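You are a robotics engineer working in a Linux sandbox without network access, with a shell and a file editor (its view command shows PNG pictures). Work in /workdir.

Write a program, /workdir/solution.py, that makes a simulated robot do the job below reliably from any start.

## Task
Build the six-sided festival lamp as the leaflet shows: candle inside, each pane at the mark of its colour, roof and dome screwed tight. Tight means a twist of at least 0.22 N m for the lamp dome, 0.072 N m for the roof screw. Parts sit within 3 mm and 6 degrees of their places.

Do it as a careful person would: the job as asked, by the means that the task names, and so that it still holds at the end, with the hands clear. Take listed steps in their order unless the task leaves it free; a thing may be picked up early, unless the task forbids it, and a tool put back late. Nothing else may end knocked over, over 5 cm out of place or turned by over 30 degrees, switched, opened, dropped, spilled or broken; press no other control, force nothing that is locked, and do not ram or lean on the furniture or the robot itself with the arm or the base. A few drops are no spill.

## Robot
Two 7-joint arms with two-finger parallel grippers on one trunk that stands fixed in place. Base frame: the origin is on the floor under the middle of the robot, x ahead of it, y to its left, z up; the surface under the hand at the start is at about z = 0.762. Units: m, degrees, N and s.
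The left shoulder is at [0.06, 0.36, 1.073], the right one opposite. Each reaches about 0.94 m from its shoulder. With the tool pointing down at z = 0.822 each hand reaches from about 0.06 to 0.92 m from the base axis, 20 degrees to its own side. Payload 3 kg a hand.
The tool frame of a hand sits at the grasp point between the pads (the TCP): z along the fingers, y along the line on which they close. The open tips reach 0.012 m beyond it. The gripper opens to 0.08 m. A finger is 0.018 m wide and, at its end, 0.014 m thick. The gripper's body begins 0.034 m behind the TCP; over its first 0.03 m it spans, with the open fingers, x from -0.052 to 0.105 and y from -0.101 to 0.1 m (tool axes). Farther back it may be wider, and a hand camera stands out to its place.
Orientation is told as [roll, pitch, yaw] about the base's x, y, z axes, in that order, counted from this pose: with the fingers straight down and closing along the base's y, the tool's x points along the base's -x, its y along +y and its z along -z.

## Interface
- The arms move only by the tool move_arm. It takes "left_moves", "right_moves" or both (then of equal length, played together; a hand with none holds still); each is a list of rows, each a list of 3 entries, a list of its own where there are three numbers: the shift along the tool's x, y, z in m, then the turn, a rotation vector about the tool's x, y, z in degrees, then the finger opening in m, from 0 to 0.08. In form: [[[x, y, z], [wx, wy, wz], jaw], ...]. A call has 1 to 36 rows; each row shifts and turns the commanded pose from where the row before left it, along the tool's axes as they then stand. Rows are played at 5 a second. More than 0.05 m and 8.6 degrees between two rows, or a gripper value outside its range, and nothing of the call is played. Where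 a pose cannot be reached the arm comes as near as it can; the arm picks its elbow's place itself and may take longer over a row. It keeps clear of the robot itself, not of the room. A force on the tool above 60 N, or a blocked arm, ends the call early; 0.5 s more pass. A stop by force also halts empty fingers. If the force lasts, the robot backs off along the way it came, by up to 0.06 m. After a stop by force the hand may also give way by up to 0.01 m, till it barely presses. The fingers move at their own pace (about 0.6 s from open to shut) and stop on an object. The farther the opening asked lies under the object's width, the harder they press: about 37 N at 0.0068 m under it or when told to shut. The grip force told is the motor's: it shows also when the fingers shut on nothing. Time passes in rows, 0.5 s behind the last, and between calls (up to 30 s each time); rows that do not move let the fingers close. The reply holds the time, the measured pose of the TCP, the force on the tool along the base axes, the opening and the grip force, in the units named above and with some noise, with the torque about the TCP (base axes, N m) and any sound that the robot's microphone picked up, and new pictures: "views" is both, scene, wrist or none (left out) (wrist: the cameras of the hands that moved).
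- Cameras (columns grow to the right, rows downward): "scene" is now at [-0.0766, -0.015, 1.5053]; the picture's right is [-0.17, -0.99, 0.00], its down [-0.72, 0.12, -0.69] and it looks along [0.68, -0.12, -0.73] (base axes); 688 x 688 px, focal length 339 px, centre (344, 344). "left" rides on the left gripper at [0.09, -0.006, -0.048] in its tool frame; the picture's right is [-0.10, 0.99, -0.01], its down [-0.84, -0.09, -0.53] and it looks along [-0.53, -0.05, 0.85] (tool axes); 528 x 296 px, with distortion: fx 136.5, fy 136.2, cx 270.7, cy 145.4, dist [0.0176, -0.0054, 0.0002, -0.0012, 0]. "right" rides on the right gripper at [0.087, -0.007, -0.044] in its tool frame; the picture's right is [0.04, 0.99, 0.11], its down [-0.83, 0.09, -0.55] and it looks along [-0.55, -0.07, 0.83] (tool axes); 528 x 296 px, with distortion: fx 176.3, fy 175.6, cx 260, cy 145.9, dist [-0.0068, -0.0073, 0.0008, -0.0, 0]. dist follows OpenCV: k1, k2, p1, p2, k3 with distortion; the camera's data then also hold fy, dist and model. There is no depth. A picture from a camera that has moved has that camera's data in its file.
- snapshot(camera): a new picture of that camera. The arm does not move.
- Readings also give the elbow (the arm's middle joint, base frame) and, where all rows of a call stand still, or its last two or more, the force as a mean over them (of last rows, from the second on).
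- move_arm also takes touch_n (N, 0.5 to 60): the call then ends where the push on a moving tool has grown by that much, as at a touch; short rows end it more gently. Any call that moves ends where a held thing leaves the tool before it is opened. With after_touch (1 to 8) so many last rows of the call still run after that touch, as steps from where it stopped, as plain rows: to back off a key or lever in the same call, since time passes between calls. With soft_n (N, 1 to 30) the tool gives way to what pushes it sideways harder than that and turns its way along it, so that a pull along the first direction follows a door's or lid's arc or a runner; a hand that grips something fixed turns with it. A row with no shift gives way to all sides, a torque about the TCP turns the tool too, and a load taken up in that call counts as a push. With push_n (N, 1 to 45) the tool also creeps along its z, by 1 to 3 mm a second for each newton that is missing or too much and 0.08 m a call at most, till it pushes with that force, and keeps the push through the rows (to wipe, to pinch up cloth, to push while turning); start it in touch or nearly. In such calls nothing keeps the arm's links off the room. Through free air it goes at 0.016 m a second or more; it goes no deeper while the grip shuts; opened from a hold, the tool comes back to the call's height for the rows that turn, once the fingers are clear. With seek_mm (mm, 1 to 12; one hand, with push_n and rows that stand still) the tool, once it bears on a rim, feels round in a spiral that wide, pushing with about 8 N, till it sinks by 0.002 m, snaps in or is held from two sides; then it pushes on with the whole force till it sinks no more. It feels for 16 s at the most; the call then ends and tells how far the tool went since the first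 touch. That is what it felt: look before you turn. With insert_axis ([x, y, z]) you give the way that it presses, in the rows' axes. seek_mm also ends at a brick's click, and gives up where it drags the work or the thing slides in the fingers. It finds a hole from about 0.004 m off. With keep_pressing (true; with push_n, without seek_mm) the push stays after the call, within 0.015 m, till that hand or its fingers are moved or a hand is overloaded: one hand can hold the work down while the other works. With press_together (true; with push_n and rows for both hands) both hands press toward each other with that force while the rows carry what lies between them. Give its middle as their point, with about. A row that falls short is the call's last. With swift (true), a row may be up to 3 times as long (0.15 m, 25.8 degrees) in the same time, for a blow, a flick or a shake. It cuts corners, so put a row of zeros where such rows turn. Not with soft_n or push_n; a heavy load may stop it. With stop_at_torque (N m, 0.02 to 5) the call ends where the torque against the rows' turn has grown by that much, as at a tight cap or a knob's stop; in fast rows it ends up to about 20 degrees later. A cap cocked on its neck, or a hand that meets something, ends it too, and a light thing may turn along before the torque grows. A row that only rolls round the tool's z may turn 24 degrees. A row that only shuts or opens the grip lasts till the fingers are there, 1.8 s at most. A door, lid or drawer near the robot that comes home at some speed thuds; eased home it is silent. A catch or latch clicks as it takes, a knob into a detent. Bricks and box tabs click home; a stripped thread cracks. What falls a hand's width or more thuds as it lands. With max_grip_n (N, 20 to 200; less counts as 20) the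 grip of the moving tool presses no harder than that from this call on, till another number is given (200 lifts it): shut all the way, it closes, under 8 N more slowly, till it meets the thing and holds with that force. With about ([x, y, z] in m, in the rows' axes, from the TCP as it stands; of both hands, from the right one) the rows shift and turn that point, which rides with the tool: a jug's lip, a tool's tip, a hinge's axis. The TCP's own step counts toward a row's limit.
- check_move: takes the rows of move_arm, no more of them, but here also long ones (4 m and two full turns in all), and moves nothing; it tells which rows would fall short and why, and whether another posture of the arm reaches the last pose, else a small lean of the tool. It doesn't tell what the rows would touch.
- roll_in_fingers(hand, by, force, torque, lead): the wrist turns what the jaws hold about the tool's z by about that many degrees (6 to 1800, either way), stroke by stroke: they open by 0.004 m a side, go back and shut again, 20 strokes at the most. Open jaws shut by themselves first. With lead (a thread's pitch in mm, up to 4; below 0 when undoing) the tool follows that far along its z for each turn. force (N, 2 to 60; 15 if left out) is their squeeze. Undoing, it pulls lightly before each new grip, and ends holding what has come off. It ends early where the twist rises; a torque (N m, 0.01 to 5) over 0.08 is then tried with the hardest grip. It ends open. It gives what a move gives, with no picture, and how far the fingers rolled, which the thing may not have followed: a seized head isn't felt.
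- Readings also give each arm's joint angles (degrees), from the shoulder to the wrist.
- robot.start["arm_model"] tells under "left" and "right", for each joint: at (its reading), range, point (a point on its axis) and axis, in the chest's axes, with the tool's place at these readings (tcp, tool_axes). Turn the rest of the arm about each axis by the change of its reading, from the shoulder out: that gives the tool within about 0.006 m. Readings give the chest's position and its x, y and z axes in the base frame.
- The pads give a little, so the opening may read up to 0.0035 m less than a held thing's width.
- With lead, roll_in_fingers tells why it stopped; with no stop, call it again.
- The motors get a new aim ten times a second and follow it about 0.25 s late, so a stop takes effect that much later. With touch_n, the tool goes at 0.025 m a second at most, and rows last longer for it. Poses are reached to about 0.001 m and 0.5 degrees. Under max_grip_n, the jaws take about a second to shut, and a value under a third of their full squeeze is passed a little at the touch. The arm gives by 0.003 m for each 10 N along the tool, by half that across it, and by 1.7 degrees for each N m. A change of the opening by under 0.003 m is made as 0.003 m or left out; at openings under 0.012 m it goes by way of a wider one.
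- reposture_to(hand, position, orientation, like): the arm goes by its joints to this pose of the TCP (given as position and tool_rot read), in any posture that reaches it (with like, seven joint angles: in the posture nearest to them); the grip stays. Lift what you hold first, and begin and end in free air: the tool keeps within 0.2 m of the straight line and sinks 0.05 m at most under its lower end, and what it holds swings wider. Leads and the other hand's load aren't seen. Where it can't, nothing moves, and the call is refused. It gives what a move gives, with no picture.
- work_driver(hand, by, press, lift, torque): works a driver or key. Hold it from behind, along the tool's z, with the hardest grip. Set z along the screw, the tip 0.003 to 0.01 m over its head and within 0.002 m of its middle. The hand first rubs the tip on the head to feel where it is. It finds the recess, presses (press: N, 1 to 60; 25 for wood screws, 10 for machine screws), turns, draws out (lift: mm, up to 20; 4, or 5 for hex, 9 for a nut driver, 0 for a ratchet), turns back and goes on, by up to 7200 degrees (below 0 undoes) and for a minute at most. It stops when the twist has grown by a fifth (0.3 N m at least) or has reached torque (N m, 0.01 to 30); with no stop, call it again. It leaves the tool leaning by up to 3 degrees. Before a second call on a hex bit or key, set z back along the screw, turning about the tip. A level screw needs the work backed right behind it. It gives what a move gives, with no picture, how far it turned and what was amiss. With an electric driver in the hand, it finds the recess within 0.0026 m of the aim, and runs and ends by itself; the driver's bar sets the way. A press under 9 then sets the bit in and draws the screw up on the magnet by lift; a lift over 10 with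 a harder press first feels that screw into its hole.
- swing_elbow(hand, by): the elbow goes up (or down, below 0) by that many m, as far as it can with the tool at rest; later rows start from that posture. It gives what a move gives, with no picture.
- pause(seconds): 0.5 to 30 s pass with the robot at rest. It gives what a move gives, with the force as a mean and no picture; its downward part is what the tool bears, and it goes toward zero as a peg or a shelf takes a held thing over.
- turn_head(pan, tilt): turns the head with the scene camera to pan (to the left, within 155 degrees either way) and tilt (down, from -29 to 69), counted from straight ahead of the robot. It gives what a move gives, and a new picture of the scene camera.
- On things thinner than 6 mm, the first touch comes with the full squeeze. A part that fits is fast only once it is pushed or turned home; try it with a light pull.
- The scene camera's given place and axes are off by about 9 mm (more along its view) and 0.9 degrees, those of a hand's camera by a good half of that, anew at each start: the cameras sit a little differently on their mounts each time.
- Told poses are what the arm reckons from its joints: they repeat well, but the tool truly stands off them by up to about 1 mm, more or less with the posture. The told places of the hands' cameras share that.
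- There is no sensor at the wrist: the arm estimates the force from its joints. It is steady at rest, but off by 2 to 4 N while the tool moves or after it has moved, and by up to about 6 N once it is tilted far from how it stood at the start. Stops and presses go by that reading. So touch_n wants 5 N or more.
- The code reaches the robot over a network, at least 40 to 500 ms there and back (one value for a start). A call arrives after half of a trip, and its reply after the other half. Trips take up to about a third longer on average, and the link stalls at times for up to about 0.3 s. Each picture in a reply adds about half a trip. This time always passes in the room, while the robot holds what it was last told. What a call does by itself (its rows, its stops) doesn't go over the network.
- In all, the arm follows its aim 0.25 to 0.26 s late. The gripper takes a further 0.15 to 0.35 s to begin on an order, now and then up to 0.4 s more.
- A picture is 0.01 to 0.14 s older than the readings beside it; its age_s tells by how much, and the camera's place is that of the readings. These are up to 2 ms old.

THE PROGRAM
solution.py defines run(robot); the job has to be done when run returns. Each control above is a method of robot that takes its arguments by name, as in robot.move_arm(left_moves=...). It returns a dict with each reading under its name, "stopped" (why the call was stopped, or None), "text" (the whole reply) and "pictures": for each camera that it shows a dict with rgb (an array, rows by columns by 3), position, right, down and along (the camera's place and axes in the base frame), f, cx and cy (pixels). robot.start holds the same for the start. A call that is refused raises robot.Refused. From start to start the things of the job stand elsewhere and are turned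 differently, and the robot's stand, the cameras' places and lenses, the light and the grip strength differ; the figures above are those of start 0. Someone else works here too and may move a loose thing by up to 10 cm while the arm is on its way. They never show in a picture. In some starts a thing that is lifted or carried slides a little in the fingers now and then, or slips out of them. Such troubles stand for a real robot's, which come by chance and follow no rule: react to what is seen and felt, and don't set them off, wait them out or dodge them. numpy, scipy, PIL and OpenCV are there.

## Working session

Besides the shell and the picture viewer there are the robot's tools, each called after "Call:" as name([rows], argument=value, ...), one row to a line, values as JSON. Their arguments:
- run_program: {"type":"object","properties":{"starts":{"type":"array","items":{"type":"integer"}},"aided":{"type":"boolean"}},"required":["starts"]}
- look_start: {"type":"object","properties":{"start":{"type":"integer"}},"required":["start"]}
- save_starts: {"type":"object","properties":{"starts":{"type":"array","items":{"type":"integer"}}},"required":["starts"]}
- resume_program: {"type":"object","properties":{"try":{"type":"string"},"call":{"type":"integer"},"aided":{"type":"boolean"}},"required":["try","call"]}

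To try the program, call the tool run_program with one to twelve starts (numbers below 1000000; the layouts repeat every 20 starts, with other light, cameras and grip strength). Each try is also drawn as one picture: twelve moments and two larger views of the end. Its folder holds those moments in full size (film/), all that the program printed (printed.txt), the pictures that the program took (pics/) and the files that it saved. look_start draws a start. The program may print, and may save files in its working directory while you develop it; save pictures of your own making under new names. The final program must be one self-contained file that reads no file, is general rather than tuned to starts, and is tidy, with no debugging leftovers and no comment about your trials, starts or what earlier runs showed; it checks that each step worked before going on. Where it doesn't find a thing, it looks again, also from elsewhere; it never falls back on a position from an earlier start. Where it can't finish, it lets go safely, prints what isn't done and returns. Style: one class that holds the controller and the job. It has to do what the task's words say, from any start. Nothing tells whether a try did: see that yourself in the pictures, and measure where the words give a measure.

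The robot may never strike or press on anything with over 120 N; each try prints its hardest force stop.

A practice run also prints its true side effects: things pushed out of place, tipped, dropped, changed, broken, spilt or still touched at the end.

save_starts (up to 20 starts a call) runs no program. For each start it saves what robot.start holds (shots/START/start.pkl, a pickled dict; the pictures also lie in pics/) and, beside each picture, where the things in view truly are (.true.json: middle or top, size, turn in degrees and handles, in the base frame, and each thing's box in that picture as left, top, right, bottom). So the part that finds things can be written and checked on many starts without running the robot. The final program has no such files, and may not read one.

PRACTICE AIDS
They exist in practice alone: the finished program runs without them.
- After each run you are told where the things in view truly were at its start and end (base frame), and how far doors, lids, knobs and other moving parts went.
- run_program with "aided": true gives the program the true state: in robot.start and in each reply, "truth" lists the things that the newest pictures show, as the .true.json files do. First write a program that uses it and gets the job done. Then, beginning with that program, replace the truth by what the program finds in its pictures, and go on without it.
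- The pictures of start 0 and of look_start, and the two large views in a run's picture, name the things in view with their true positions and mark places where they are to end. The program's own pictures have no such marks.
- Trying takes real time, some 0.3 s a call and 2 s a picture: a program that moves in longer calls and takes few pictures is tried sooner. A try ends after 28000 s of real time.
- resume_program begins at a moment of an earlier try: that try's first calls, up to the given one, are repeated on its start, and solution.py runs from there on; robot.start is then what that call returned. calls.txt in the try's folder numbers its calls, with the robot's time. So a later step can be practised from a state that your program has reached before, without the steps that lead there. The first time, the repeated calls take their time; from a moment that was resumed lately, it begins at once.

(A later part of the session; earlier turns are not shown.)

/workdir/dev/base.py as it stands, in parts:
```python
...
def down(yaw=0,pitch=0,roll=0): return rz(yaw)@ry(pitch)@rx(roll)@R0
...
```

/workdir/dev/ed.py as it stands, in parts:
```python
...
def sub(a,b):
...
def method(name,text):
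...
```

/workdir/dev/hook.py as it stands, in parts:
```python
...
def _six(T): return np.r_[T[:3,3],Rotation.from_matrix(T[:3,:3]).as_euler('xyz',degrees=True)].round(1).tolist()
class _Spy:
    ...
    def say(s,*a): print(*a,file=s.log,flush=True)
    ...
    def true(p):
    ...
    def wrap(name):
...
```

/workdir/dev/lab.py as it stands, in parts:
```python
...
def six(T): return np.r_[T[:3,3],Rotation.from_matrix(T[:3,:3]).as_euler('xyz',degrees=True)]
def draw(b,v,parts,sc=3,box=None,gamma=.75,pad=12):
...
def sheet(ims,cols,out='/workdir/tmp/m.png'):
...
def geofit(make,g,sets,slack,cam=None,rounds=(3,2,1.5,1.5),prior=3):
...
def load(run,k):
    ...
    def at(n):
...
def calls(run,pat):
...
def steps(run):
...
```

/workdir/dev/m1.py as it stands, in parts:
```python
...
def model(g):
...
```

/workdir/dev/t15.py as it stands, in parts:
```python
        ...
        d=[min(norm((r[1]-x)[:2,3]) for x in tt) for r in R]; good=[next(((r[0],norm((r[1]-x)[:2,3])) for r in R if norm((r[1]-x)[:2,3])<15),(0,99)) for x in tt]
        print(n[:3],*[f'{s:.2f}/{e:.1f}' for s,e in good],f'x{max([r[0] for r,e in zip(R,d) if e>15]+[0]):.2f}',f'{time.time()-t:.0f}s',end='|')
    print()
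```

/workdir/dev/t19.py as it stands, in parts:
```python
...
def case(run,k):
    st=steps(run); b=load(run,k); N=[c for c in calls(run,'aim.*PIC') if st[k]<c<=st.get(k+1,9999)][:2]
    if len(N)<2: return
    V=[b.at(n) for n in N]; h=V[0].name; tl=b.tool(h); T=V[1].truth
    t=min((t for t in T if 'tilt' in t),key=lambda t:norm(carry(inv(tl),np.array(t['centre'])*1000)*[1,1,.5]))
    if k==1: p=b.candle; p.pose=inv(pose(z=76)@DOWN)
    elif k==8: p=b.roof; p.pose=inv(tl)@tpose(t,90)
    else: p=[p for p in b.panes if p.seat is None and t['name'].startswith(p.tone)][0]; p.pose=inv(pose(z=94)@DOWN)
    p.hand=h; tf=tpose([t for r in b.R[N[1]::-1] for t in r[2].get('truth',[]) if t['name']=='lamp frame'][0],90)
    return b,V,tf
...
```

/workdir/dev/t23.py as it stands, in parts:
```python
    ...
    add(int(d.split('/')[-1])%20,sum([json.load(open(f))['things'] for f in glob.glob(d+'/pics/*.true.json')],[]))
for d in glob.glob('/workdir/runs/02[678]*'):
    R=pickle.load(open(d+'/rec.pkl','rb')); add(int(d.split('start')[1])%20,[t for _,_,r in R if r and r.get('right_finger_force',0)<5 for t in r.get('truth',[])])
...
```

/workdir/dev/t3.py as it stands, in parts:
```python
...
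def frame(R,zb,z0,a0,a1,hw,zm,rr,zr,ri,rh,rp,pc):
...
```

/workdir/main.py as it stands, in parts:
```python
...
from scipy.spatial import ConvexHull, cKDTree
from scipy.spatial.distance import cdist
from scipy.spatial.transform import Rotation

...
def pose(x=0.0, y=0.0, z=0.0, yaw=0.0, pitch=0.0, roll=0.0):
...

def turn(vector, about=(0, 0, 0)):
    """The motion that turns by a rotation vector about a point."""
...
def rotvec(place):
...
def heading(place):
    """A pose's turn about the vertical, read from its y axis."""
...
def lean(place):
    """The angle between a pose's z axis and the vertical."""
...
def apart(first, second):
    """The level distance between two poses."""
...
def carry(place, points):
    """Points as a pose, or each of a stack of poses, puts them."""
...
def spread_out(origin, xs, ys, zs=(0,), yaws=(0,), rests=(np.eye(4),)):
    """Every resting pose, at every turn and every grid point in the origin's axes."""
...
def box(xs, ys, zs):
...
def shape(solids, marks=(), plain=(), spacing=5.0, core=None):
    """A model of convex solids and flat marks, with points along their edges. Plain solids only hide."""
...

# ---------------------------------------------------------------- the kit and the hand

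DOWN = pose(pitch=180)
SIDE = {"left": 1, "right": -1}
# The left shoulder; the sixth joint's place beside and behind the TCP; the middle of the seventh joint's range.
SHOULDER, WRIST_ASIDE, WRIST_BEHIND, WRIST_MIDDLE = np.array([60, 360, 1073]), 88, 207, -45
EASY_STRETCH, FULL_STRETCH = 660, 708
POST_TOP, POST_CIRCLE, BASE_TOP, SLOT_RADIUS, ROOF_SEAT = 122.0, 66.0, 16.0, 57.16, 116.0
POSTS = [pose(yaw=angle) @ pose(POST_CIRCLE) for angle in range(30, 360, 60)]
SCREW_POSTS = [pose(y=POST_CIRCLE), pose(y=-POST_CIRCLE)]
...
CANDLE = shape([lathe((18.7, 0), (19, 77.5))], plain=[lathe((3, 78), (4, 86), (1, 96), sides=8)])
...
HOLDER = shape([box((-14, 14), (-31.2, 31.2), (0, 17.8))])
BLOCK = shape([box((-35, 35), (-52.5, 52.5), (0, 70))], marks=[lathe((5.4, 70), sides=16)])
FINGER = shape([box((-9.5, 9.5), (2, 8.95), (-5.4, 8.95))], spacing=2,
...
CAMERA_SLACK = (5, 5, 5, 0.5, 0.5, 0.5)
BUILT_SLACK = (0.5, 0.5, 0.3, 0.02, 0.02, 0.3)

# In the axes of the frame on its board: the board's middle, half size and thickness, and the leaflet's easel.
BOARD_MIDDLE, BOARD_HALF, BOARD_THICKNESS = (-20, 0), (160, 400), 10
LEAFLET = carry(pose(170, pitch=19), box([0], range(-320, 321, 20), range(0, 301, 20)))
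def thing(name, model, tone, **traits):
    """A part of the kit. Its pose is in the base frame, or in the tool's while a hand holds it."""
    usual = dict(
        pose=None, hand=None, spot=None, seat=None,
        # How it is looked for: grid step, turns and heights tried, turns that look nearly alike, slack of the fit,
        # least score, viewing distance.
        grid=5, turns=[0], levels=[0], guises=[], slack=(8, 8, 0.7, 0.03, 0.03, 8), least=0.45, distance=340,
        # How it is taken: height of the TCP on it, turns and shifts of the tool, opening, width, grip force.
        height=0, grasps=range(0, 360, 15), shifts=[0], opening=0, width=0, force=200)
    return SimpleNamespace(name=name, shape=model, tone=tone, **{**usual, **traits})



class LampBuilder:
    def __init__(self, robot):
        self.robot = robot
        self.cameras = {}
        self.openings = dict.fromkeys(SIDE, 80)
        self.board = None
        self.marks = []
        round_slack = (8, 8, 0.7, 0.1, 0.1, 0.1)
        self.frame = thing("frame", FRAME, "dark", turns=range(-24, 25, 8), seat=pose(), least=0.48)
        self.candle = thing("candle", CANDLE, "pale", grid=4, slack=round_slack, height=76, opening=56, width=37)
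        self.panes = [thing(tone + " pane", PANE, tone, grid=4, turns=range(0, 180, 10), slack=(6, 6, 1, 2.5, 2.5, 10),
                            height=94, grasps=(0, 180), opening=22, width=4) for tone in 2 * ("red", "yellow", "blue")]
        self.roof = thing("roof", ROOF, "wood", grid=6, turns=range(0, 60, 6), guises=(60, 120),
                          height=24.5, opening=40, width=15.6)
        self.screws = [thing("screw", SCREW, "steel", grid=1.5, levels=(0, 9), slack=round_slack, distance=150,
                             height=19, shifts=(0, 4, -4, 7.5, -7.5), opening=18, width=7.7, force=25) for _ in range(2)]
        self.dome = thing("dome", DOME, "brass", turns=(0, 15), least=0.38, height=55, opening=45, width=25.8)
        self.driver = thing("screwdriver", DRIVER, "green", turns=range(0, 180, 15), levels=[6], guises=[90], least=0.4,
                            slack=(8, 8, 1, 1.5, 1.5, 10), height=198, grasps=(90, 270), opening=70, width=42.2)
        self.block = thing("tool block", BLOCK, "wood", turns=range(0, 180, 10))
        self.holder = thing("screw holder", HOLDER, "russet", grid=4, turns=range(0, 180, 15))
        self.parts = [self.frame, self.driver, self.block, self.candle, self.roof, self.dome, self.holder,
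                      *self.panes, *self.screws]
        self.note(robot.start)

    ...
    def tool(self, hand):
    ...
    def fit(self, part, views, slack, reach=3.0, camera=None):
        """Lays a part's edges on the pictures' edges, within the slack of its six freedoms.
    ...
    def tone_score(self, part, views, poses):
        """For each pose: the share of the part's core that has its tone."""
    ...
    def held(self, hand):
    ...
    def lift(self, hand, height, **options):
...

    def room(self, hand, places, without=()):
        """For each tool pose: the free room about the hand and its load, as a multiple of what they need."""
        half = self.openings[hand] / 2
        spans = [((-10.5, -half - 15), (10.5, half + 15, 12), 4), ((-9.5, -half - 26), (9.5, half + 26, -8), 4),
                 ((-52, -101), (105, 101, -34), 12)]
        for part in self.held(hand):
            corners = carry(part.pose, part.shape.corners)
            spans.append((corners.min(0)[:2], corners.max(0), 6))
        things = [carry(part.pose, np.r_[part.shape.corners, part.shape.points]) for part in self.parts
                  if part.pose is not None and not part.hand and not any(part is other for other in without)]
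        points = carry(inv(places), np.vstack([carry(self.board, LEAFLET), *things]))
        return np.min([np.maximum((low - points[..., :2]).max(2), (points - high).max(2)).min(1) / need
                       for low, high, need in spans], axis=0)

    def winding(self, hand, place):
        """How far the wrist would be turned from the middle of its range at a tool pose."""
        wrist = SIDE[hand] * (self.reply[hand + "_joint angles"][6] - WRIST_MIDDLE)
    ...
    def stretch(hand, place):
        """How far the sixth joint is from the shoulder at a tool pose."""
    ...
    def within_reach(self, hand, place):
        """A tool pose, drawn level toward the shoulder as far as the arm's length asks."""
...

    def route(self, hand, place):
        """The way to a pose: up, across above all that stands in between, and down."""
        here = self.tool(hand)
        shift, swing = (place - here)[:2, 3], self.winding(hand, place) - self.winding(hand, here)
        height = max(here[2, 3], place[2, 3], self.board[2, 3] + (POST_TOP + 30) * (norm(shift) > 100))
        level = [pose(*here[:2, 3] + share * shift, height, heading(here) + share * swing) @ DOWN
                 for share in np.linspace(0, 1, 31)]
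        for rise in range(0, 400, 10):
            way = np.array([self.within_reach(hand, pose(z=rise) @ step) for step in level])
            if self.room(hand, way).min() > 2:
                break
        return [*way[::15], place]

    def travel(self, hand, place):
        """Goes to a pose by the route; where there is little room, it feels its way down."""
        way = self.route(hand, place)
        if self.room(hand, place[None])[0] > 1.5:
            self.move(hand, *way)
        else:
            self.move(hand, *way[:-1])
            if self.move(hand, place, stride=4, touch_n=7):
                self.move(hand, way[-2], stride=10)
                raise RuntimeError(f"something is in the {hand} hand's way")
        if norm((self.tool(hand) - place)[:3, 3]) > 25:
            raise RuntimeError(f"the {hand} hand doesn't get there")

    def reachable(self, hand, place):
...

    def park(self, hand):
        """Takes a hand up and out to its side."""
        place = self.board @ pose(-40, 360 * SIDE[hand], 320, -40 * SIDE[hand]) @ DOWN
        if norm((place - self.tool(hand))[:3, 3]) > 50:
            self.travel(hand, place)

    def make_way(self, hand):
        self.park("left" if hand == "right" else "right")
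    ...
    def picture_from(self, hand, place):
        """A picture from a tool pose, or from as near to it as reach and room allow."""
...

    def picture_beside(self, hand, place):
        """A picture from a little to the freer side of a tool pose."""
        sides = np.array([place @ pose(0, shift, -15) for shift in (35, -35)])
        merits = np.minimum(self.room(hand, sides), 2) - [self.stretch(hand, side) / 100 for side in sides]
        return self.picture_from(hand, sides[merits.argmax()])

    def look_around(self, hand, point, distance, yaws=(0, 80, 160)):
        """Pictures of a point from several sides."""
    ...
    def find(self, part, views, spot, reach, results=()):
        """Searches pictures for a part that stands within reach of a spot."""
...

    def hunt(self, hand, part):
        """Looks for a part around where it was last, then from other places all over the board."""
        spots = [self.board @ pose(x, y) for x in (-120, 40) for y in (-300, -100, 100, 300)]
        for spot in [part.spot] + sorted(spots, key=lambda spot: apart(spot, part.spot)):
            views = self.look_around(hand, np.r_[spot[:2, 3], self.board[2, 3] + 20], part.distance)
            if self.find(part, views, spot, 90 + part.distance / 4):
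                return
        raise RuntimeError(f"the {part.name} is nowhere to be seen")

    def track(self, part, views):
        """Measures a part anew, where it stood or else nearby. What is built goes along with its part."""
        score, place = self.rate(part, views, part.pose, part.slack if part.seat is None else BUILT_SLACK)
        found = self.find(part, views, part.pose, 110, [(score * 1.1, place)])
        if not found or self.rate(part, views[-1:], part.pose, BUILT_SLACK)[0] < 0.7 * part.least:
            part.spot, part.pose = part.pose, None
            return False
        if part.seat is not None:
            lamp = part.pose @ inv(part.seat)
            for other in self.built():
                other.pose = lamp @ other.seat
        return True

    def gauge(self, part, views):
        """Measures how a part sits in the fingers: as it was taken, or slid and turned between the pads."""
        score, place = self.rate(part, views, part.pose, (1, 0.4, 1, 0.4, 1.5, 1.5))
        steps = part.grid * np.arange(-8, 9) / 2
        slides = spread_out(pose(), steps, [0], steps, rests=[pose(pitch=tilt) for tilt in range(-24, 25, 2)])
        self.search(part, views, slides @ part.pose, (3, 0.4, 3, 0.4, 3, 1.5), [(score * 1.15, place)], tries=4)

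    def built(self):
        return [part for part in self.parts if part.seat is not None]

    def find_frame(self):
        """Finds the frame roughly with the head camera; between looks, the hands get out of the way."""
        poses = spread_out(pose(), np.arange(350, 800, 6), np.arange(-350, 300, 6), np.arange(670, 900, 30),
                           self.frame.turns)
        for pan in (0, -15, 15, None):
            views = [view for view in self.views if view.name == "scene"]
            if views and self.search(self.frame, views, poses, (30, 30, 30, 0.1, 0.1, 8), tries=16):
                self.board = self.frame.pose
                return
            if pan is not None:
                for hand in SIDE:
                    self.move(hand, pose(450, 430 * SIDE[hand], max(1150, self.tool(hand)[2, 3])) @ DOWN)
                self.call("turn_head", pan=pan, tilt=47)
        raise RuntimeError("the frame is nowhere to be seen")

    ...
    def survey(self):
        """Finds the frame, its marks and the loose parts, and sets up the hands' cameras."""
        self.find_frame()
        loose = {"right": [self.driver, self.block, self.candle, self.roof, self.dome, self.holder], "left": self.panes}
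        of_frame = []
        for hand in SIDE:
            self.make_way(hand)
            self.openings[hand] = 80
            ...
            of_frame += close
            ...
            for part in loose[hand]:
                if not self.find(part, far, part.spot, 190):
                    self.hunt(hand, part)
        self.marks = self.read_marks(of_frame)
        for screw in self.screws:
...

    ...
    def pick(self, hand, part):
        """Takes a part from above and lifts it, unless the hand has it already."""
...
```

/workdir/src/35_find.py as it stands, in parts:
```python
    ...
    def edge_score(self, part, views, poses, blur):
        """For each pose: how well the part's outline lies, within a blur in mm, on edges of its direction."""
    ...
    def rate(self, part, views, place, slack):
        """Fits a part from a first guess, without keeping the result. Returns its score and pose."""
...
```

View /workdir/tmp/m.png

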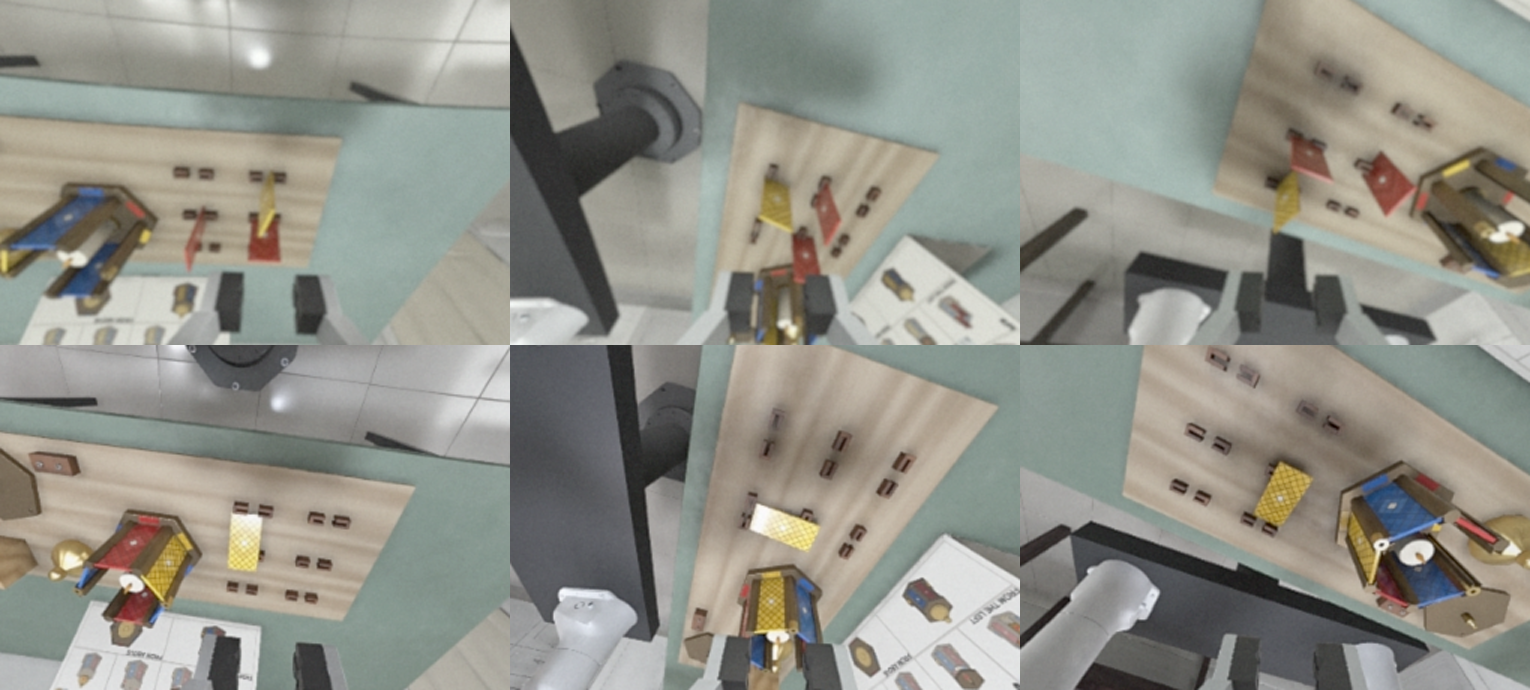

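```bash
cd /workdir
cd dev; cat > t24.py <<'E'
from lab import *
import os
S=[]
for d in sorted(glob.glob('/workdir/runs/02[678]*')):
    run=d[14:]; st=steps(run); P=calls(run,'PIC'); A=calls(run,'aim.*PIC')
    for k in range(2,8):
        a=[c for c in A if k in st and st[k]<c<st.get(k+1,9999)]
        if not a: continue
        b=load(run,k); n=a[0] if run[2]!='7' and run[2]!='6' else a[min(1,len(a)-1)]; V=[b.at(P[P.index(n)-1]),b.at(n)]
        if V[0].jaw>6: V=V[1:]
        p=b.panes[0]; p.hand=V[0].name; p.seat=None; nom=inv(pose(z=94)@DOWN); r=[]
        for sl in ((1,.4,1,.4,1.5,1.5),(.1,.4,1,.4,1.5,1.5),(.1,.2,1,.2,1.5,.2),(.1,.4,1,.4,.1,1.5)):
            p.pose=nom; s=b.fit(p,V,sl); r+=[*(p.pose-nom)[[0,2],3]]
        S.append(r+[s,p.pose[1,3]])
    print(run,np.round(S[-1],1))
S=np.array(S); print(len(S)); print('mean',S.mean(0)); print('std ',S.std(0)); print('max ',abs(S).max(0))
E
python t24.py
```

```text
Traceback (most recent call last):
  File "/workdir/dev/t24.py", line 15, in <module>
    print(run,np.round(S[-1],1))
                       ~^^^^
IndexError: list index out of range
```

```bash
cd /workdir/dev; sed -i 's/02\[678\]/02[78]/' t24.py; python t24.py
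```

```text
027_start1 [-6.3 -0.7 -1.5 -0.  -4.8 -1.2 -0.   0.4  0.6 -0.6]
027_start17 [ 0.4  0.6 -0.4  0.8 -0.3  0.8 -0.   0.8  0.8 -0.5]
027_start6 [-0.5  1.1 -0.3  1.  -0.3  1.  -0.1  1.   0.9 -0.1]
027_start9 [ 0.7  0.4 -0.9  0.9 -1.   0.9  0.   0.7  0.9  0.1]
028_start0 [ 1.2 -0.7  0.9 -0.6  0.9 -0.6  0.  -0.5  0.8  0.1]
028_start1 [-2.7  0.3 -0.8 -0.2 -0.9 -0.2 -0.1  0.   0.7 -0.2]
028_start11 [ 0.6  0.   0.6 -0.1  0.6 -0.1  0.1 -0.3  0.9  0.5]
028_start15 [ 0.7  0.3  0.8  0.3  0.8  0.3  0.1  0.1  0.7 -0.1]
028_start2 [ 0.2 -0.1  0.2 -0.1  0.2 -0.1  0.  -0.1  0.8 -0. ]
028_start6 [ 0.6 -0.   0.6  0.1  0.6  0.1  0.  -0.1  0.9  0.1]
028_start7 [-0.7  0.5 -0.9  0.6 -1.   0.6 -0.1  0.5  0.7 -0.2]
028_start9 [0.8 0.1 0.4 0.2 0.4 0.3 0.  0.2 0.8 0.2]
54
mean [-0.06 -0.25  0.14 -0.31  0.11 -0.35  0.01 -0.31  0.8   0.01]
std  [1.17 0.55 0.68 0.62 0.92 0.63 0.04 0.58 0.09 0.24]
max  [6.34 1.66 1.86 2.   4.77 2.02 0.1  2.04 0.97 0.68]
```

```bash
cd /workdir
grep -h "out of reach" runs/028_start2/log.txt runs/028_start11/log.txt | sed -E 's/F \[.*(left|right) hand out of reach, approached as far as the arm can://; s/, /,/g' | cut -c1-330 | awk 'NR<=3 || NR==9 || NR==13'; python - <<'E'
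import pickle
R=pickle.load(open('/workdir/runs/028_start2/rec.pkl','rb')); print([(j['range']) for j in R[0][2]['arm_model']['left']['joints']] if 'joints' in R[0][2]['arm_model']['left'] else list(R[0][2]['arm_model']['left']))
print(R[-1][2]['left_joint angles'],R[-1][2]['right_joint angles'])
E
```

```text
296 t543 l hunt>look_around>picture_from>travel [414.3,-308.1,1070.3] [-3.1,1.3,-0.2]  row 21 (row 21: the arm would meet the other arm; short by 0.008 m and 2.0 degrees)
298 t544 l hunt>look_around>picture_from>travel [414.2,-308.2,1070.4] [-3.3,1.4,-0.1]  row 1 (row 1: the arm would meet the other arm; short by 0.0 m and 4.0 degrees)
299 t545 l hunt>look_around>picture_from>travel [414.2,-308.2,1070.4] [-3.3,1.4,-0.1]  row 1 (row 1: the arm would meet the other arm; short by 0.0 m and 4.0 degrees)
365 t730 r hunt>look_around>picture_from>travel [608.4,138.4,965.7] [0.3,0.3,54.6]  row 15 (row 15: the arm would meet the other arm; short by 0.01 m and 7.0 degrees)
495 t1084 r withdraw>park>travel [608.5,136.4,1035.4] [0.0,-0.1,55.1]  row 2 (row 2: the arm would meet the other arm; short by 0.014 m and 0.0 degrees)
['at', 'range', 'point', 'axis', 'slides', 'tcp', 'tool_axes']
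[64.7, 40.6, -5.6, 59.6, 6.6, 77.9, 59.2] [27.4, -43.6, -34.8, 144.2, -22.1, 73.9, -28.6]
```

```bash
cd /workdir; cp -r src tmp/src_028; cd dev; cat > /tmp/e.py <<'E'
from ed import *
method('room','''
    def room(self, hand, places, without=()):
        """For each tool pose: the free room about the hand and its load, as a multiple of what they need."""
        half = self.openings[hand] / 2
        spans = [((-10.5, -half - 15), (10.5, half + 15, 12), 4), ((-9.5, -half - 26), (9.5, half + 26, -8), 4),
                 (PALM[0, :2], PALM[-1], 12)]
        for part in self.held(hand):
            corners = carry(part.pose, part.shape.corners)
            spans.append((corners.min(0)[:2], corners.max(0), 6))
        things = [carry(part.pose, np.r_[part.shape.corners, part.shape.points]) for part in self.parts
                  if part.pose is not None and not part.hand and not any(part is other for other in without)]
        points = carry(inv(places), np.vstack([carry(self.board, LEAFLET), *things]))
        above = (carry(places, PALM)[..., 2].min(1) - self.board[2, 3] - STAND_TOP) / 12
        return np.min([above] + [np.maximum((low - points[..., :2]).max(2), (points - high).max(2)).min(1) / need
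                                 for low, high, need in spans], axis=0)
''')
method('route','''
    def route(self, hand, place):
        """The way to a pose: up, across above all that stands in between, and down. A wide swing is made upright."""
        here = self.tool(hand)
        shift, swing = (place - here)[:2, 3], self.winding(hand, place) - self.winding(hand, here)
        leans = np.array([rotvec(pose(yaw=-heading(end)) @ end @ DOWN) for end in (here, place)])
        height = max(here[2, 3], place[2, 3], self.board[2, 3] + (POST_TOP + 30) * (norm(shift) > 100))
        level = [pose(*here[:2, 3] + share * shift, height, heading(here) + share * swing)
                 @ turn(np.power((1 - share, share), 1 + (swing / 90) ** 2) @ leans) @ DOWN
                 for share in np.linspace(0, 1, 31)]
        for rise in range(0, 400, 10):
            way = np.array([self.within_reach(hand, pose(z=rise) @ step) for step in level])
            if self.room(hand, way).min() > 2:
                break
        return [*way[::5 if norm(leans) > 20 else 15], place]
''')
method('park','''
    def park(self, hand):
        """Takes a hand up and out to its side."""
        place = pose(430, 640 * SIDE[hand], self.board[2, 3] + 330, -20 * SIDE[hand]) @ DOWN
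        if norm((place - self.tool(hand))[:3, 3]) > 50:
            self.travel(hand, place)
''')
sub('EASY_STRETCH, FULL_STRETCH = 660, 708\n','EASY_STRETCH, FULL_STRETCH = 660, 708\nPALM = box((-52, 105), (-101, 101), [-34])\n')
sub('''# In the axes of the frame on its board: the board's middle, half size and thickness, and the leaflet's easel.
BOARD_MIDDLE, BOARD_HALF, BOARD_THICKNESS = (-20, 0), (160, 400), 10''','''# In the axes of the frame on its board: the board, the height of the small stands on it, and the leaflet's easel.
BOARD_MIDDLE, BOARD_HALF, BOARD_THICKNESS, STAND_TOP = (-20, 0), (160, 400), 10, 18''')
method('picture_beside','''
    def picture_beside(self, hand, place):
        """A picture from a little round to the freer side of a tool pose."""
        sides = np.array([place @ pose(0, 20 * way, -15, 40 * way) for way in (1, -1)])
        return self.picture_from(hand, sides[self.merits(hand, sides, enough=2).argmax()])
''')
method('choose','''
    def merits(self, hand, places, without=(), enough=1):
        """Rates tool poses by the room about them and by how easy they are on wrist and arm."""
        strains = [(self.winding(hand, place) / 200) ** 4 + max(0, self.stretch(hand, place) - EASY_STRETCH) / 200
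                   for place in places]
        return np.minimum(self.room(hand, places, without), enough) - strains

    def choose(self, hand, places, without=(), bias=0.0):
        """Of tool poses that would all do, the number of the best one in reach."""
        for best in np.argsort(-self.merits(hand, places, without) - bias)[:16]:
            if self.reachable(hand, places[best]):
                return best
        raise RuntimeError(f"the {hand} hand doesn't reach")
''')
sub('''        if norm((self.tool(hand) - place)[:3, 3]) > 25:
            raise''','''        if norm(carry(self.tool(hand) - place, PALM), axis=1).max() > 25:
            raise''')
E
python /tmp/e.py 2>&1 || PYTHONPATH=. python /tmp/e.py; python - <<'E'
import pickle
R=pickle.load(open('/workdir/runs/028_start2/rec.pkl','rb')); print(R[0][2]['arm_model']['left']['range'],R[0][2]['arm_model']['right']['range'])
E
```

```text
Traceback (most recent call last):
  File "/tmp/e.py", line 1, in <module>
    from ed import *
ModuleNotFoundError: No module named 'ed'
[[-164.0, 164.0], [-99.0, 99.0], [-164.0, 164.0], [6.0, 174.0], [-164.0, 164.0], [-33.0, 179.0], [-209.0, 119.0]] [[-164.0, 164.0], [-99.0, 99.0], [-164.0, 164.0], [6.0, 174.0], [-164.0, 164.0], [-33.0, 179.0], [-209.0, 119.0]]
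```

```bash
cd /workdir/dev; cat > t22.py <<'E'
from lab import *
b=load('028_start2',7); V=[b.at(n) for n in [c for c in calls('028_start2','hunt.*PIC') if c>211][:9]]
b.parts=[]
def make(a,c,d,h): return shape([box((-a,a),(c*w,d*w),(0,h)) for w in(1,-1)],spacing=3)
P=[part(None,b.board@pose(x,y)) for x,y in((-110,290),(-20,290),(70,290),(70,170))]
g=geofit(make,dict(a=7,c=6,d=24,h=17),[(b,p,V) for p in P],(5,5,.3,.03,.03,5))
for p in P: print(six(inv(b.board)@p.pose),[round(b.tone_score(NS(**vars(p),tone=t),V[:3],p.pose[None])[0],2) for t in('russet','dark')])
sheet([draw(b,v,P[1:2],300,pad=8) for v in V[:5]],5)
E
python t22.py
```

```text
{'a': 7.53, 'c': 8.41, 'd': 28.65, 'h': 13.55} score [0.62 0.6  0.68 0.68]
[-110.34  290.02   -0.32    0.      0.      0.  ] [np.float64(0.92), np.float64(0.73)]
[-20.05 289.94  -0.17   0.    -0.    -0.02] [np.float64(0.88), np.float64(0.85)]
[ 69.42 290.14   0.72  -0.    -0.     0.04] [np.float64(0.92), np.float64(0.46)]
[ 69.84 169.93   0.07  -0.    -0.    -0.88] [np.float64(0.92), np.float64(0.81)]
```

View /workdir/tmp/m.png

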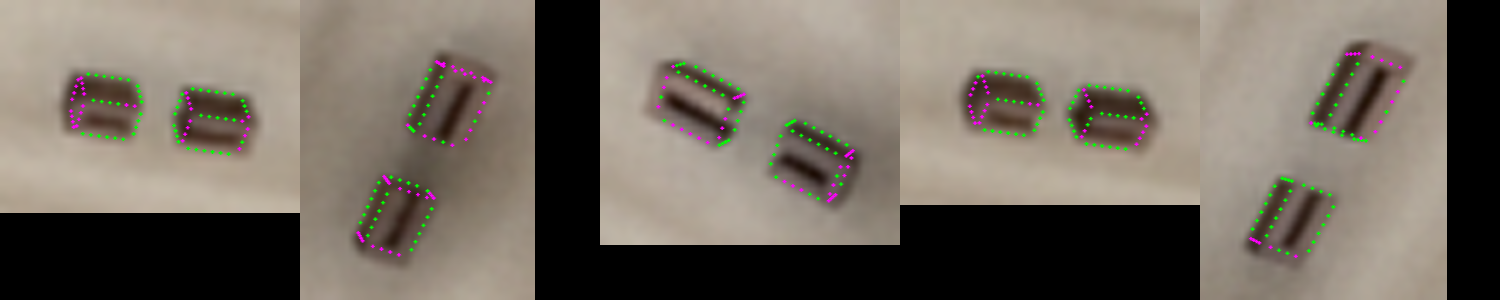

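```bash
cd /workdir/dev; cat > e.py <<'E'
from ed import *
sub('''

# ---------------------------------------------------------------- the kit''','''

def toppled(model, roll, pitch=0):
    """The pose of a model that has fallen over by an angle and lies with its middle over the origin."""
    corners = carry(pose(pitch=pitch, roll=roll), model.corners)
    return pose(*-corners.mean(0)[:2], -corners[:, 2].min(), pitch=pitch, roll=roll)


# ---------------------------------------------------------------- the kit''')
sub('BLOCK = shape(','STAND = shape([box((-7.5, 7.5), (8.4 * way, 29.5 * way), (0, 14.5)) for way in (1, -1)], spacing=3,\n              core=box((-3, 3), (-23, -15, 15, 23), [10]))\nBLOCK = shape(')
sub('BUILT_SLACK = (0.5, 0.5, 0.3, 0.02, 0.02, 0.3)\n','BUILT_SLACK = (0.5, 0.5, 0.3, 0.02, 0.02, 0.3)\nFALLEN_SLACK = (6, 6, 4, 8, 8, 10)\nHELD_SLACK = (0.1, 0.4, 1.5, 0.4, 1, 1.5)\n')
sub('SIDE = {"left": 1, "right": -1}\n','ACROSS = pose(roll=-90) @ pose(yaw=-90) @ DOWN\nSIDE = {"left": 1, "right": -1}\n')
sub('''        height=0, grasps=range(0, 360, 15), shifts=[0], opening=0, width=0, force=200)''','''        height=0, grasps=range(0, 360, 15), shifts=[0], opening=0, width=0, force=200,
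        # The angles by which it may have toppled.
        falls=[])''')
method('search','''
    def search(self, part, views, poses, slack, tries=8):
        """Fits a part at the likeliest of many poses. Returns the best score and pose."""
        tones = np.concatenate([self.tone_score(part, views, some) for some in np.array_split(poses, 8)])
        keep = tones >= 0.55 * tones.max()
        poses, results = poses[keep], []
        scores = self.edge_score(part, views, poses, 0.6 * part.grid) * (1 + tones[keep])
        middles = carry(poses, part.shape.core.mean(0))
        for _ in range(tries):
            best = scores.argmax()
            scores[norm(middles - middles[best], axis=1) < 1.8 * part.grid] = -np.inf
            results.append(self.rate(part, views, poses[best], slack))
        _, place = max(results, key=itemgetter(0))
        if part.seat is None and not part.hand:
            results += [self.rate(part, views, place @ pose(yaw=yaw), slack) for yaw in (0, *part.guises)]
        return max(results, key=itemgetter(0))

    @staticmethod
    def accept(part, likely, *others):
        """Takes the best of some scores and poses, if it is good enough. The likely one has a head start."""
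        score, place = max((1.15 * likely[0], likely[1]), *others, key=itemgetter(0))
        if score > part.least:
            part.pose = place
        return score > part.least
''')
method('find','''
    def scan(self, part, views, spot, reach, fallen=False):
        """Searches pictures for a part that stands, or lies, within reach of a spot. Returns a score and pose."""
        steps = np.arange(-reach, reach + 1, part.grid * (1.6 if fallen else 1))
        origin = pose(*spot[:2, 3], self.board[2, 3], heading(self.board))
        if part.seat is not None:
            poses = spread_out(origin, steps, steps, [0], self.frame.turns, [part.seat])
        elif fallen:
            rests = [toppled(part.shape, *angles) for angles in part.falls]
            poses = spread_out(origin, steps, steps, 2 * np.array(part.levels), range(0, 360, 12), rests)
        else:
            poses = spread_out(origin, steps, steps, part.levels, part.turns)
        beyond = abs(carry(inv(self.board), poses[:, :3, 3])[:, :2] - BOARD_MIDDLE) > BOARD_HALF
        poses[beyond.any(1), 2, 3] -= BOARD_THICKNESS
        return self.search(part, views, poses, FALLEN_SLACK if fallen else part.slack)
''')
method('hunt','''
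    def hunt(self, hand, part):
        """Looks for a part around where it was last, then from other places all over that side of the board."""
        spots = [self.board @ pose(x, y) for x in (-130, 40) for y in range(-360, 361, 180)]
        for spot in [part.spot] + sorted(spots, key=lambda spot: apart(spot, part.spot))[:5]:
            views = self.look_around(hand, np.r_[spot[:2, 3], self.board[2, 3] + 20], part.distance)
            if self.accept(part, *[self.scan(part, views, spot, 80 + part.distance / 4, fallen)
                                   for fallen in sorted({False, bool(part.falls)})]):
                return
        raise RuntimeError(f"the {part.name} is nowhere to be seen")
''')
sub('''        score, place = self.rate(part, views, part.pose, part.slack if part.seat is None else BUILT_SLACK)
        found = self.find(part, views, part.pose, 110, [(score * 1.1, place)])
''','''        fallen = lean(part.pose) > 12
        slack = BUILT_SLACK if part.seat is not None else FALLEN_SLACK if fallen else part.slack
        found = self.accept(part, self.rate(part, views, part.pose, slack), self.scan(part, views, part.pose, 110, fallen))
''')
method('gauge','''
    def gauge(self, part, views):
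        """Measures how a part sits in the fingers: as it was taken, or slid down and turned between the pads."""
        pivot = 0, 0, np.clip(carry(part.pose, part.shape.corners)[:, 2].min(), 0, 10)
        slides = spread_out(pose(), [0], [0], part.grid * np.arange(-2, 9) / 2,
                            rests=[turn((0, tilt, 0), pivot) for tilt in range(-24, 25, 2)])
        self.accept(part, self.rate(part, views, part.pose, HELD_SLACK),
                    self.search(part, views, slides @ part.pose, HELD_SLACK, tries=3))
''')
sub('''            if views and self.search(self.frame, views, poses, (30, 30, 30, 0.1, 0.1, 8), tries=16):''','''            if views and self.accept(self.frame, self.search(self.frame, views, poses, (30, 30, 30, 0.1, 0.1, 8), 16)):''')
sub('''                if not self.find(part, far, part.spot, 190):
                    self.hunt(hand, part)
''','''                if not self.accept(part, self.scan(part, far, part.spot, 190)):
                    self.hunt(hand, part)
        for stand in self.stands:
            self.accept(stand, self.scan(stand, far, self.board @ pose(-20, 250), 160))
''')
sub('''        self.parts = [self.frame, self.driver, self.block, self.candle, self.roof, self.dome, self.holder,
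                      *self.panes, *self.screws]''','''        self.stands = [thing("pane stand", STAND, "russet", grid=3, turns=range(0, 180, 15)) for _ in self.panes]
        self.parts = [self.frame, self.driver, self.block, self.candle, self.roof, self.dome, self.holder,
                      *self.panes, *self.screws, *self.stands]''')
sub('''        self.candle = thing("candle", CANDLE, "pale", grid=4, slack=round_slack, height=76, opening=56, width=37)''','''        self.candle = thing("candle", CANDLE, "pale", grid=4, slack=round_slack, height=76, opening=56, width=37,
                            falls=[(90, 0)])''')
sub('''                            height=94, grasps=(0, 180), opening=22, width=4) for tone in 2 * ("red", "yellow", "blue")]''','''                            height=94, grasps=(0, 180), opening=22, width=4,
                            falls=[(90, 0), (78, 0), (60, 0), (40, 0), (20, 0), (86, 20), (86, -20)])
                      for tone in 2 * ("red", "yellow", "blue")]''')
sub('''opening=18, width=7.7, force=25) for _ in range(2)]''','''opening=18, width=7.7, force=25, falls=[(76, 0)])
                       for _ in SCREW_POSTS]''')
E
python e.py; cd ..; grep -n "def accept" -A6 src/35_find.py
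```

```text
Traceback (most recent call last):
  File "/workdir/dev/e.py", line 2, in <module>
    sub('''
    ~~~^^^^
  File "/workdir/dev/ed.py", line 4, in sub
    assert len(hits)==1 and open(hits[0]).read().count(a)==1,(hits,a[:80])
           ^^^^^^^^^^^^^^^^^^^^^^^^^^^^^^^^^^^^^^^^^^^^^^^^^
AssertionError: ([], '\n\n# ---------------------------------------------------------------- the kit')
```

```bash
cd /workdir/dev; python - <<'E'
s=open('e.py').read()
s=s.replace("""sub('''

# ---------------------------------------------------------------- the kit''','''

def toppled""","""sub('''# ---------------------------------------------------------------- the kit''','''def toppled""")
a=s.index("        score, place = max((1.15"); b=s.index("''')",a)
s=s[:a]+"""        good = [(score * favour, place) for (score, place), favour in zip((likely, *others), (1.15, 1))
                if score > part.least]
        if good:
            part.pose = max(good, key=itemgetter(0))[1]
        return bool(good)
"""+s[b:]
s=s.replace("Takes the best of some scores and poses, if it is good enough. The likely one has a head start.","Takes the better of one or two scores and poses, if it is good enough. The likely one has a head start.")
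s+='''
sub("""            pre=sc[-1:] if len(a)>3 and len(a[3]) else ''; sc.clear(); t=_time.time(); r=f(p,*a,**k); spy.say('   ',name,p.name,'HELD' if p.hand else '',r,pre,sorted(sc)[::-1][:4],_six(p.pose) if p.pose is not None else None,true(p),f'{_time.time()-t:.1f}s'); return r""","""            r=f(p,*a,**k); spy.say('    search',p.name,'HELD' if p.hand else '',r,[round(float(x[0]),2) for x in a],_six(p.pose) if p.pose is not None else None,true(p)); return r""")
sub("wrap('search')","wrap('accept')")
sub("    b.trace=lambda p,v,s: sc.append(round(float(s),2))\\n","")
sub("        self.trace(part, views, score)\\n","")
sub("""
    def trace(self, part, views, score):
        pass
""","")
sub("        self.votes = votes[:, :3]\\n","")
'''
open('e.py','w').write(s)
E
python e.py; cat > t25.py <<'E'
from lab import *
for d in sorted(glob.glob('/workdir/runs/02[678]*')):
    run=d[14:]; b=load(run,1); P=[c for c in calls(run,' l .*PIC') if c<=steps(run)[1]]; far=[b.at(n) for n in P[:3]]; t=time.time(); out=[]
    for s in b.stands:
        r=b.scan(s,far,b.board@pose(-20,250),160); b.accept(s,r); out.append((round(float(r[0]),2),*six(inv(b.board)@r[1])[[0,1]].round().astype(int).tolist()))
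    print(run,str(out).replace(' ',''),f'{time.time()-t:.0f}s')
b=load('028_start2',7); V=[b.at(n) for n in [c for c in calls('028_start2','hunt.*PIC') if c>211][:3]]
p=[p for p in b.panes if p.seat is None][0]; spot,p.pose=p.pose,None
for f in(0,1): t=time.time(); s,q=b.scan(p,V,spot,165,f); print(s,carry(q,(0,0,52)),six(q)[3:],time.time()-t)
E
python t25.py
```

```text
026_start14 [(0.7,-21,170),(0.66,-111,170),(0.64,-20,290),(0.55,70,291),(0.0,-111,170),(0.0,-111,170)] 5s
027_start1 [(0.67,-109,170),(0.63,-19,170),(0.62,-109,290),(0.59,72,170),(0.5,72,290),(0.0,72,289)] 4s
027_start17 [(0.61,-36,283),(0.59,64,172),(0.57,55,292),(0.3,-119,197),(0.3,-119,197),(0.3,-119,197)] 5s
027_start6 [(0.74,-19,283),(0.72,-20,163),(0.7,70,163),(0.69,-109,284),(0.0,-109,284),(0.0,-109,284)] 5s
027_start9 [(0.74,69,169),(0.71,-20,169),(0.7,70,291),(0.67,-20,290),(0.59,-110,291),(0.0,-110,291)] 8s
028_start0 [(0.71,-20,169),(0.65,-19,290),(0.64,-110,170),(0.59,71,290),(0.59,-110,291),(0.0,-110,290)] 8s
028_start1 [(0.67,-109,170),(0.62,-110,290),(0.61,-19,170),(0.56,71,170),(0.48,71,291),(0.0,-110,289)] 4s
028_start11 [(0.72,-110,290),(0.69,-110,171),(0.69,-20,170),(0.59,70,171),(0.59,70,289),(0.55,-21,291)] 4s
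028_start15 [(0.71,70,169),(0.65,-19,170),(0.53,-111,208),(0.47,-16,289),(0.0,70,169),(0.0,70,169)] 5s
028_start2 [(0.72,-20,170),(0.67,70,170),(0.5,-112,170),(0.0,-20,170),(0.0,-20,170),(0.0,-20,170)] 4s
028_start6 [(0.77,-20,163),(0.74,-109,284),(0.7,-19,283),(0.0,-109,283),(0.0,-109,283),(0.0,-109,283)] 4s
028_start7 [(0.71,-20,290),(0.65,-19,169),(0.64,-109,289),(0.62,-110,169),(0.0,-20,290),(0.0,-20,290)] 4s
028_start9 [(0.71,-21,169),(0.69,69,170),(0.68,-20,290),(0.67,70,291),(0.62,-110,290),(0.0,-111,291)] 8s
0.20408163265306123 [487.03 -48.22 848.98] [-0.44 -1.3  53.42] 0.8448793888092041
0.9411764705882353 [464.74  82.65 811.47] [78.07  1.25 85.95] 1.8502936363220215
```

```bash
cd /workdir/dev; cat > e.py <<'E'
from ed import *
method('rate','''
    def vacant(self, part, poses):
        """Which poses of a part don't run into a known one of its kind."""
        taken = [carry(twin.pose, part.shape.core) for twin in self.parts
                 if twin.name == part.name and twin is not part and twin.pose is not None]
        gaps, _ = cKDTree(np.reshape(taken, (-1, 3))).query(carry(poses, part.shape.core))
        return gaps.min(-1) > 2.5 * part.grid

    def rate(self, part, views, place, slack):
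        """Fits a part from a first guess, without keeping the result. Returns its score and pose."""
        known, part.pose = part.pose, place.astype(float)
        score = self.fit(part, views, slack) * min(1, 0.4 + self.tone_score(part, views, part.pose[None])[0])
        place, part.pose = part.pose, known
        return score * self.vacant(part, place), place
''')
sub('''0.6 * part.grid) * (1 + tones[keep])''','''0.6 * part.grid) * (1 + tones[keep]) * self.vacant(part, poses)''')
sub('from scipy.spatial.distance import cdist\n','')
sub('grid=3, turns=range(0, 180, 15)) for','grid=3, least=0.5) for')
E
python e.py; python t25.py
```

```text
026_start14 [(0.7,-21,170),(0.66,-111,170),(0.64,-20,290),(0.56,70,291),(0.52,-111,290),(0.36,69,208)] 3s
027_start1 [(0.67,-109,170),(0.63,-19,170),(0.62,-109,290),(0.59,72,170),(0.57,-19,290),(0.5,72,290)] 3s
027_start17 [(0.61,-36,283),(0.59,64,172),(0.57,55,292),(0.37,-30,203),(0.37,-30,203),(0.37,-30,203)] 3s
027_start6 [(0.74,-19,283),(0.72,-20,163),(0.7,70,163),(0.69,-109,284),(0.68,-109,164),(0.38,-34,285)] 3s
027_start9 [(0.74,69,169),(0.72,-20,169),(0.7,70,291),(0.67,-20,290),(0.6,-110,290),(0.42,-65,290)] 3s
028_start0 [(0.7,-20,169),(0.65,-110,170),(0.65,-19,290),(0.59,71,290),(0.59,-110,291),(0.35,-5,281)] 3s
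028_start1 [(0.67,-109,170),(0.62,-110,290),(0.61,-19,170),(0.56,71,170),(0.52,-21,290),(0.48,71,291)] 3s
028_start11 [(0.72,-110,290),(0.69,-110,171),(0.69,-20,170),(0.61,70,291),(0.59,70,171),(0.56,-21,291)] 3s
028_start15 [(0.71,70,169),(0.65,-19,170),(0.59,-109,290),(0.57,-19,290),(0.53,-111,208),(0.34,-34,136)] 3s
028_start2 [(0.72,-20,170),(0.67,70,170),(0.62,70,290),(0.61,-110,170),(0.55,-20,290),(0.49,-110,290)] 3s
028_start6 [(0.77,-20,163),(0.74,70,163),(0.73,-109,284),(0.7,-19,283),(0.68,-109,164),(0.58,71,283)] 3s
028_start7 [(0.71,-20,290),(0.65,-19,169),(0.64,-109,289),(0.63,71,169),(0.63,-110,169),(0.52,72,289)] 3s
028_start9 [(0.71,-21,169),(0.69,69,170),(0.68,-20,290),(0.67,70,291),(0.63,-111,290),(0.43,-66,290)] 3s
0.33691756272401435 [471.49 -21.44 849.33] [ 0.28 -2.04 25.7 ] 0.8783879280090332
0.9411764705882353 [464.74  82.65 811.47] [78.07  1.25 85.95] 2.11857533454895
```

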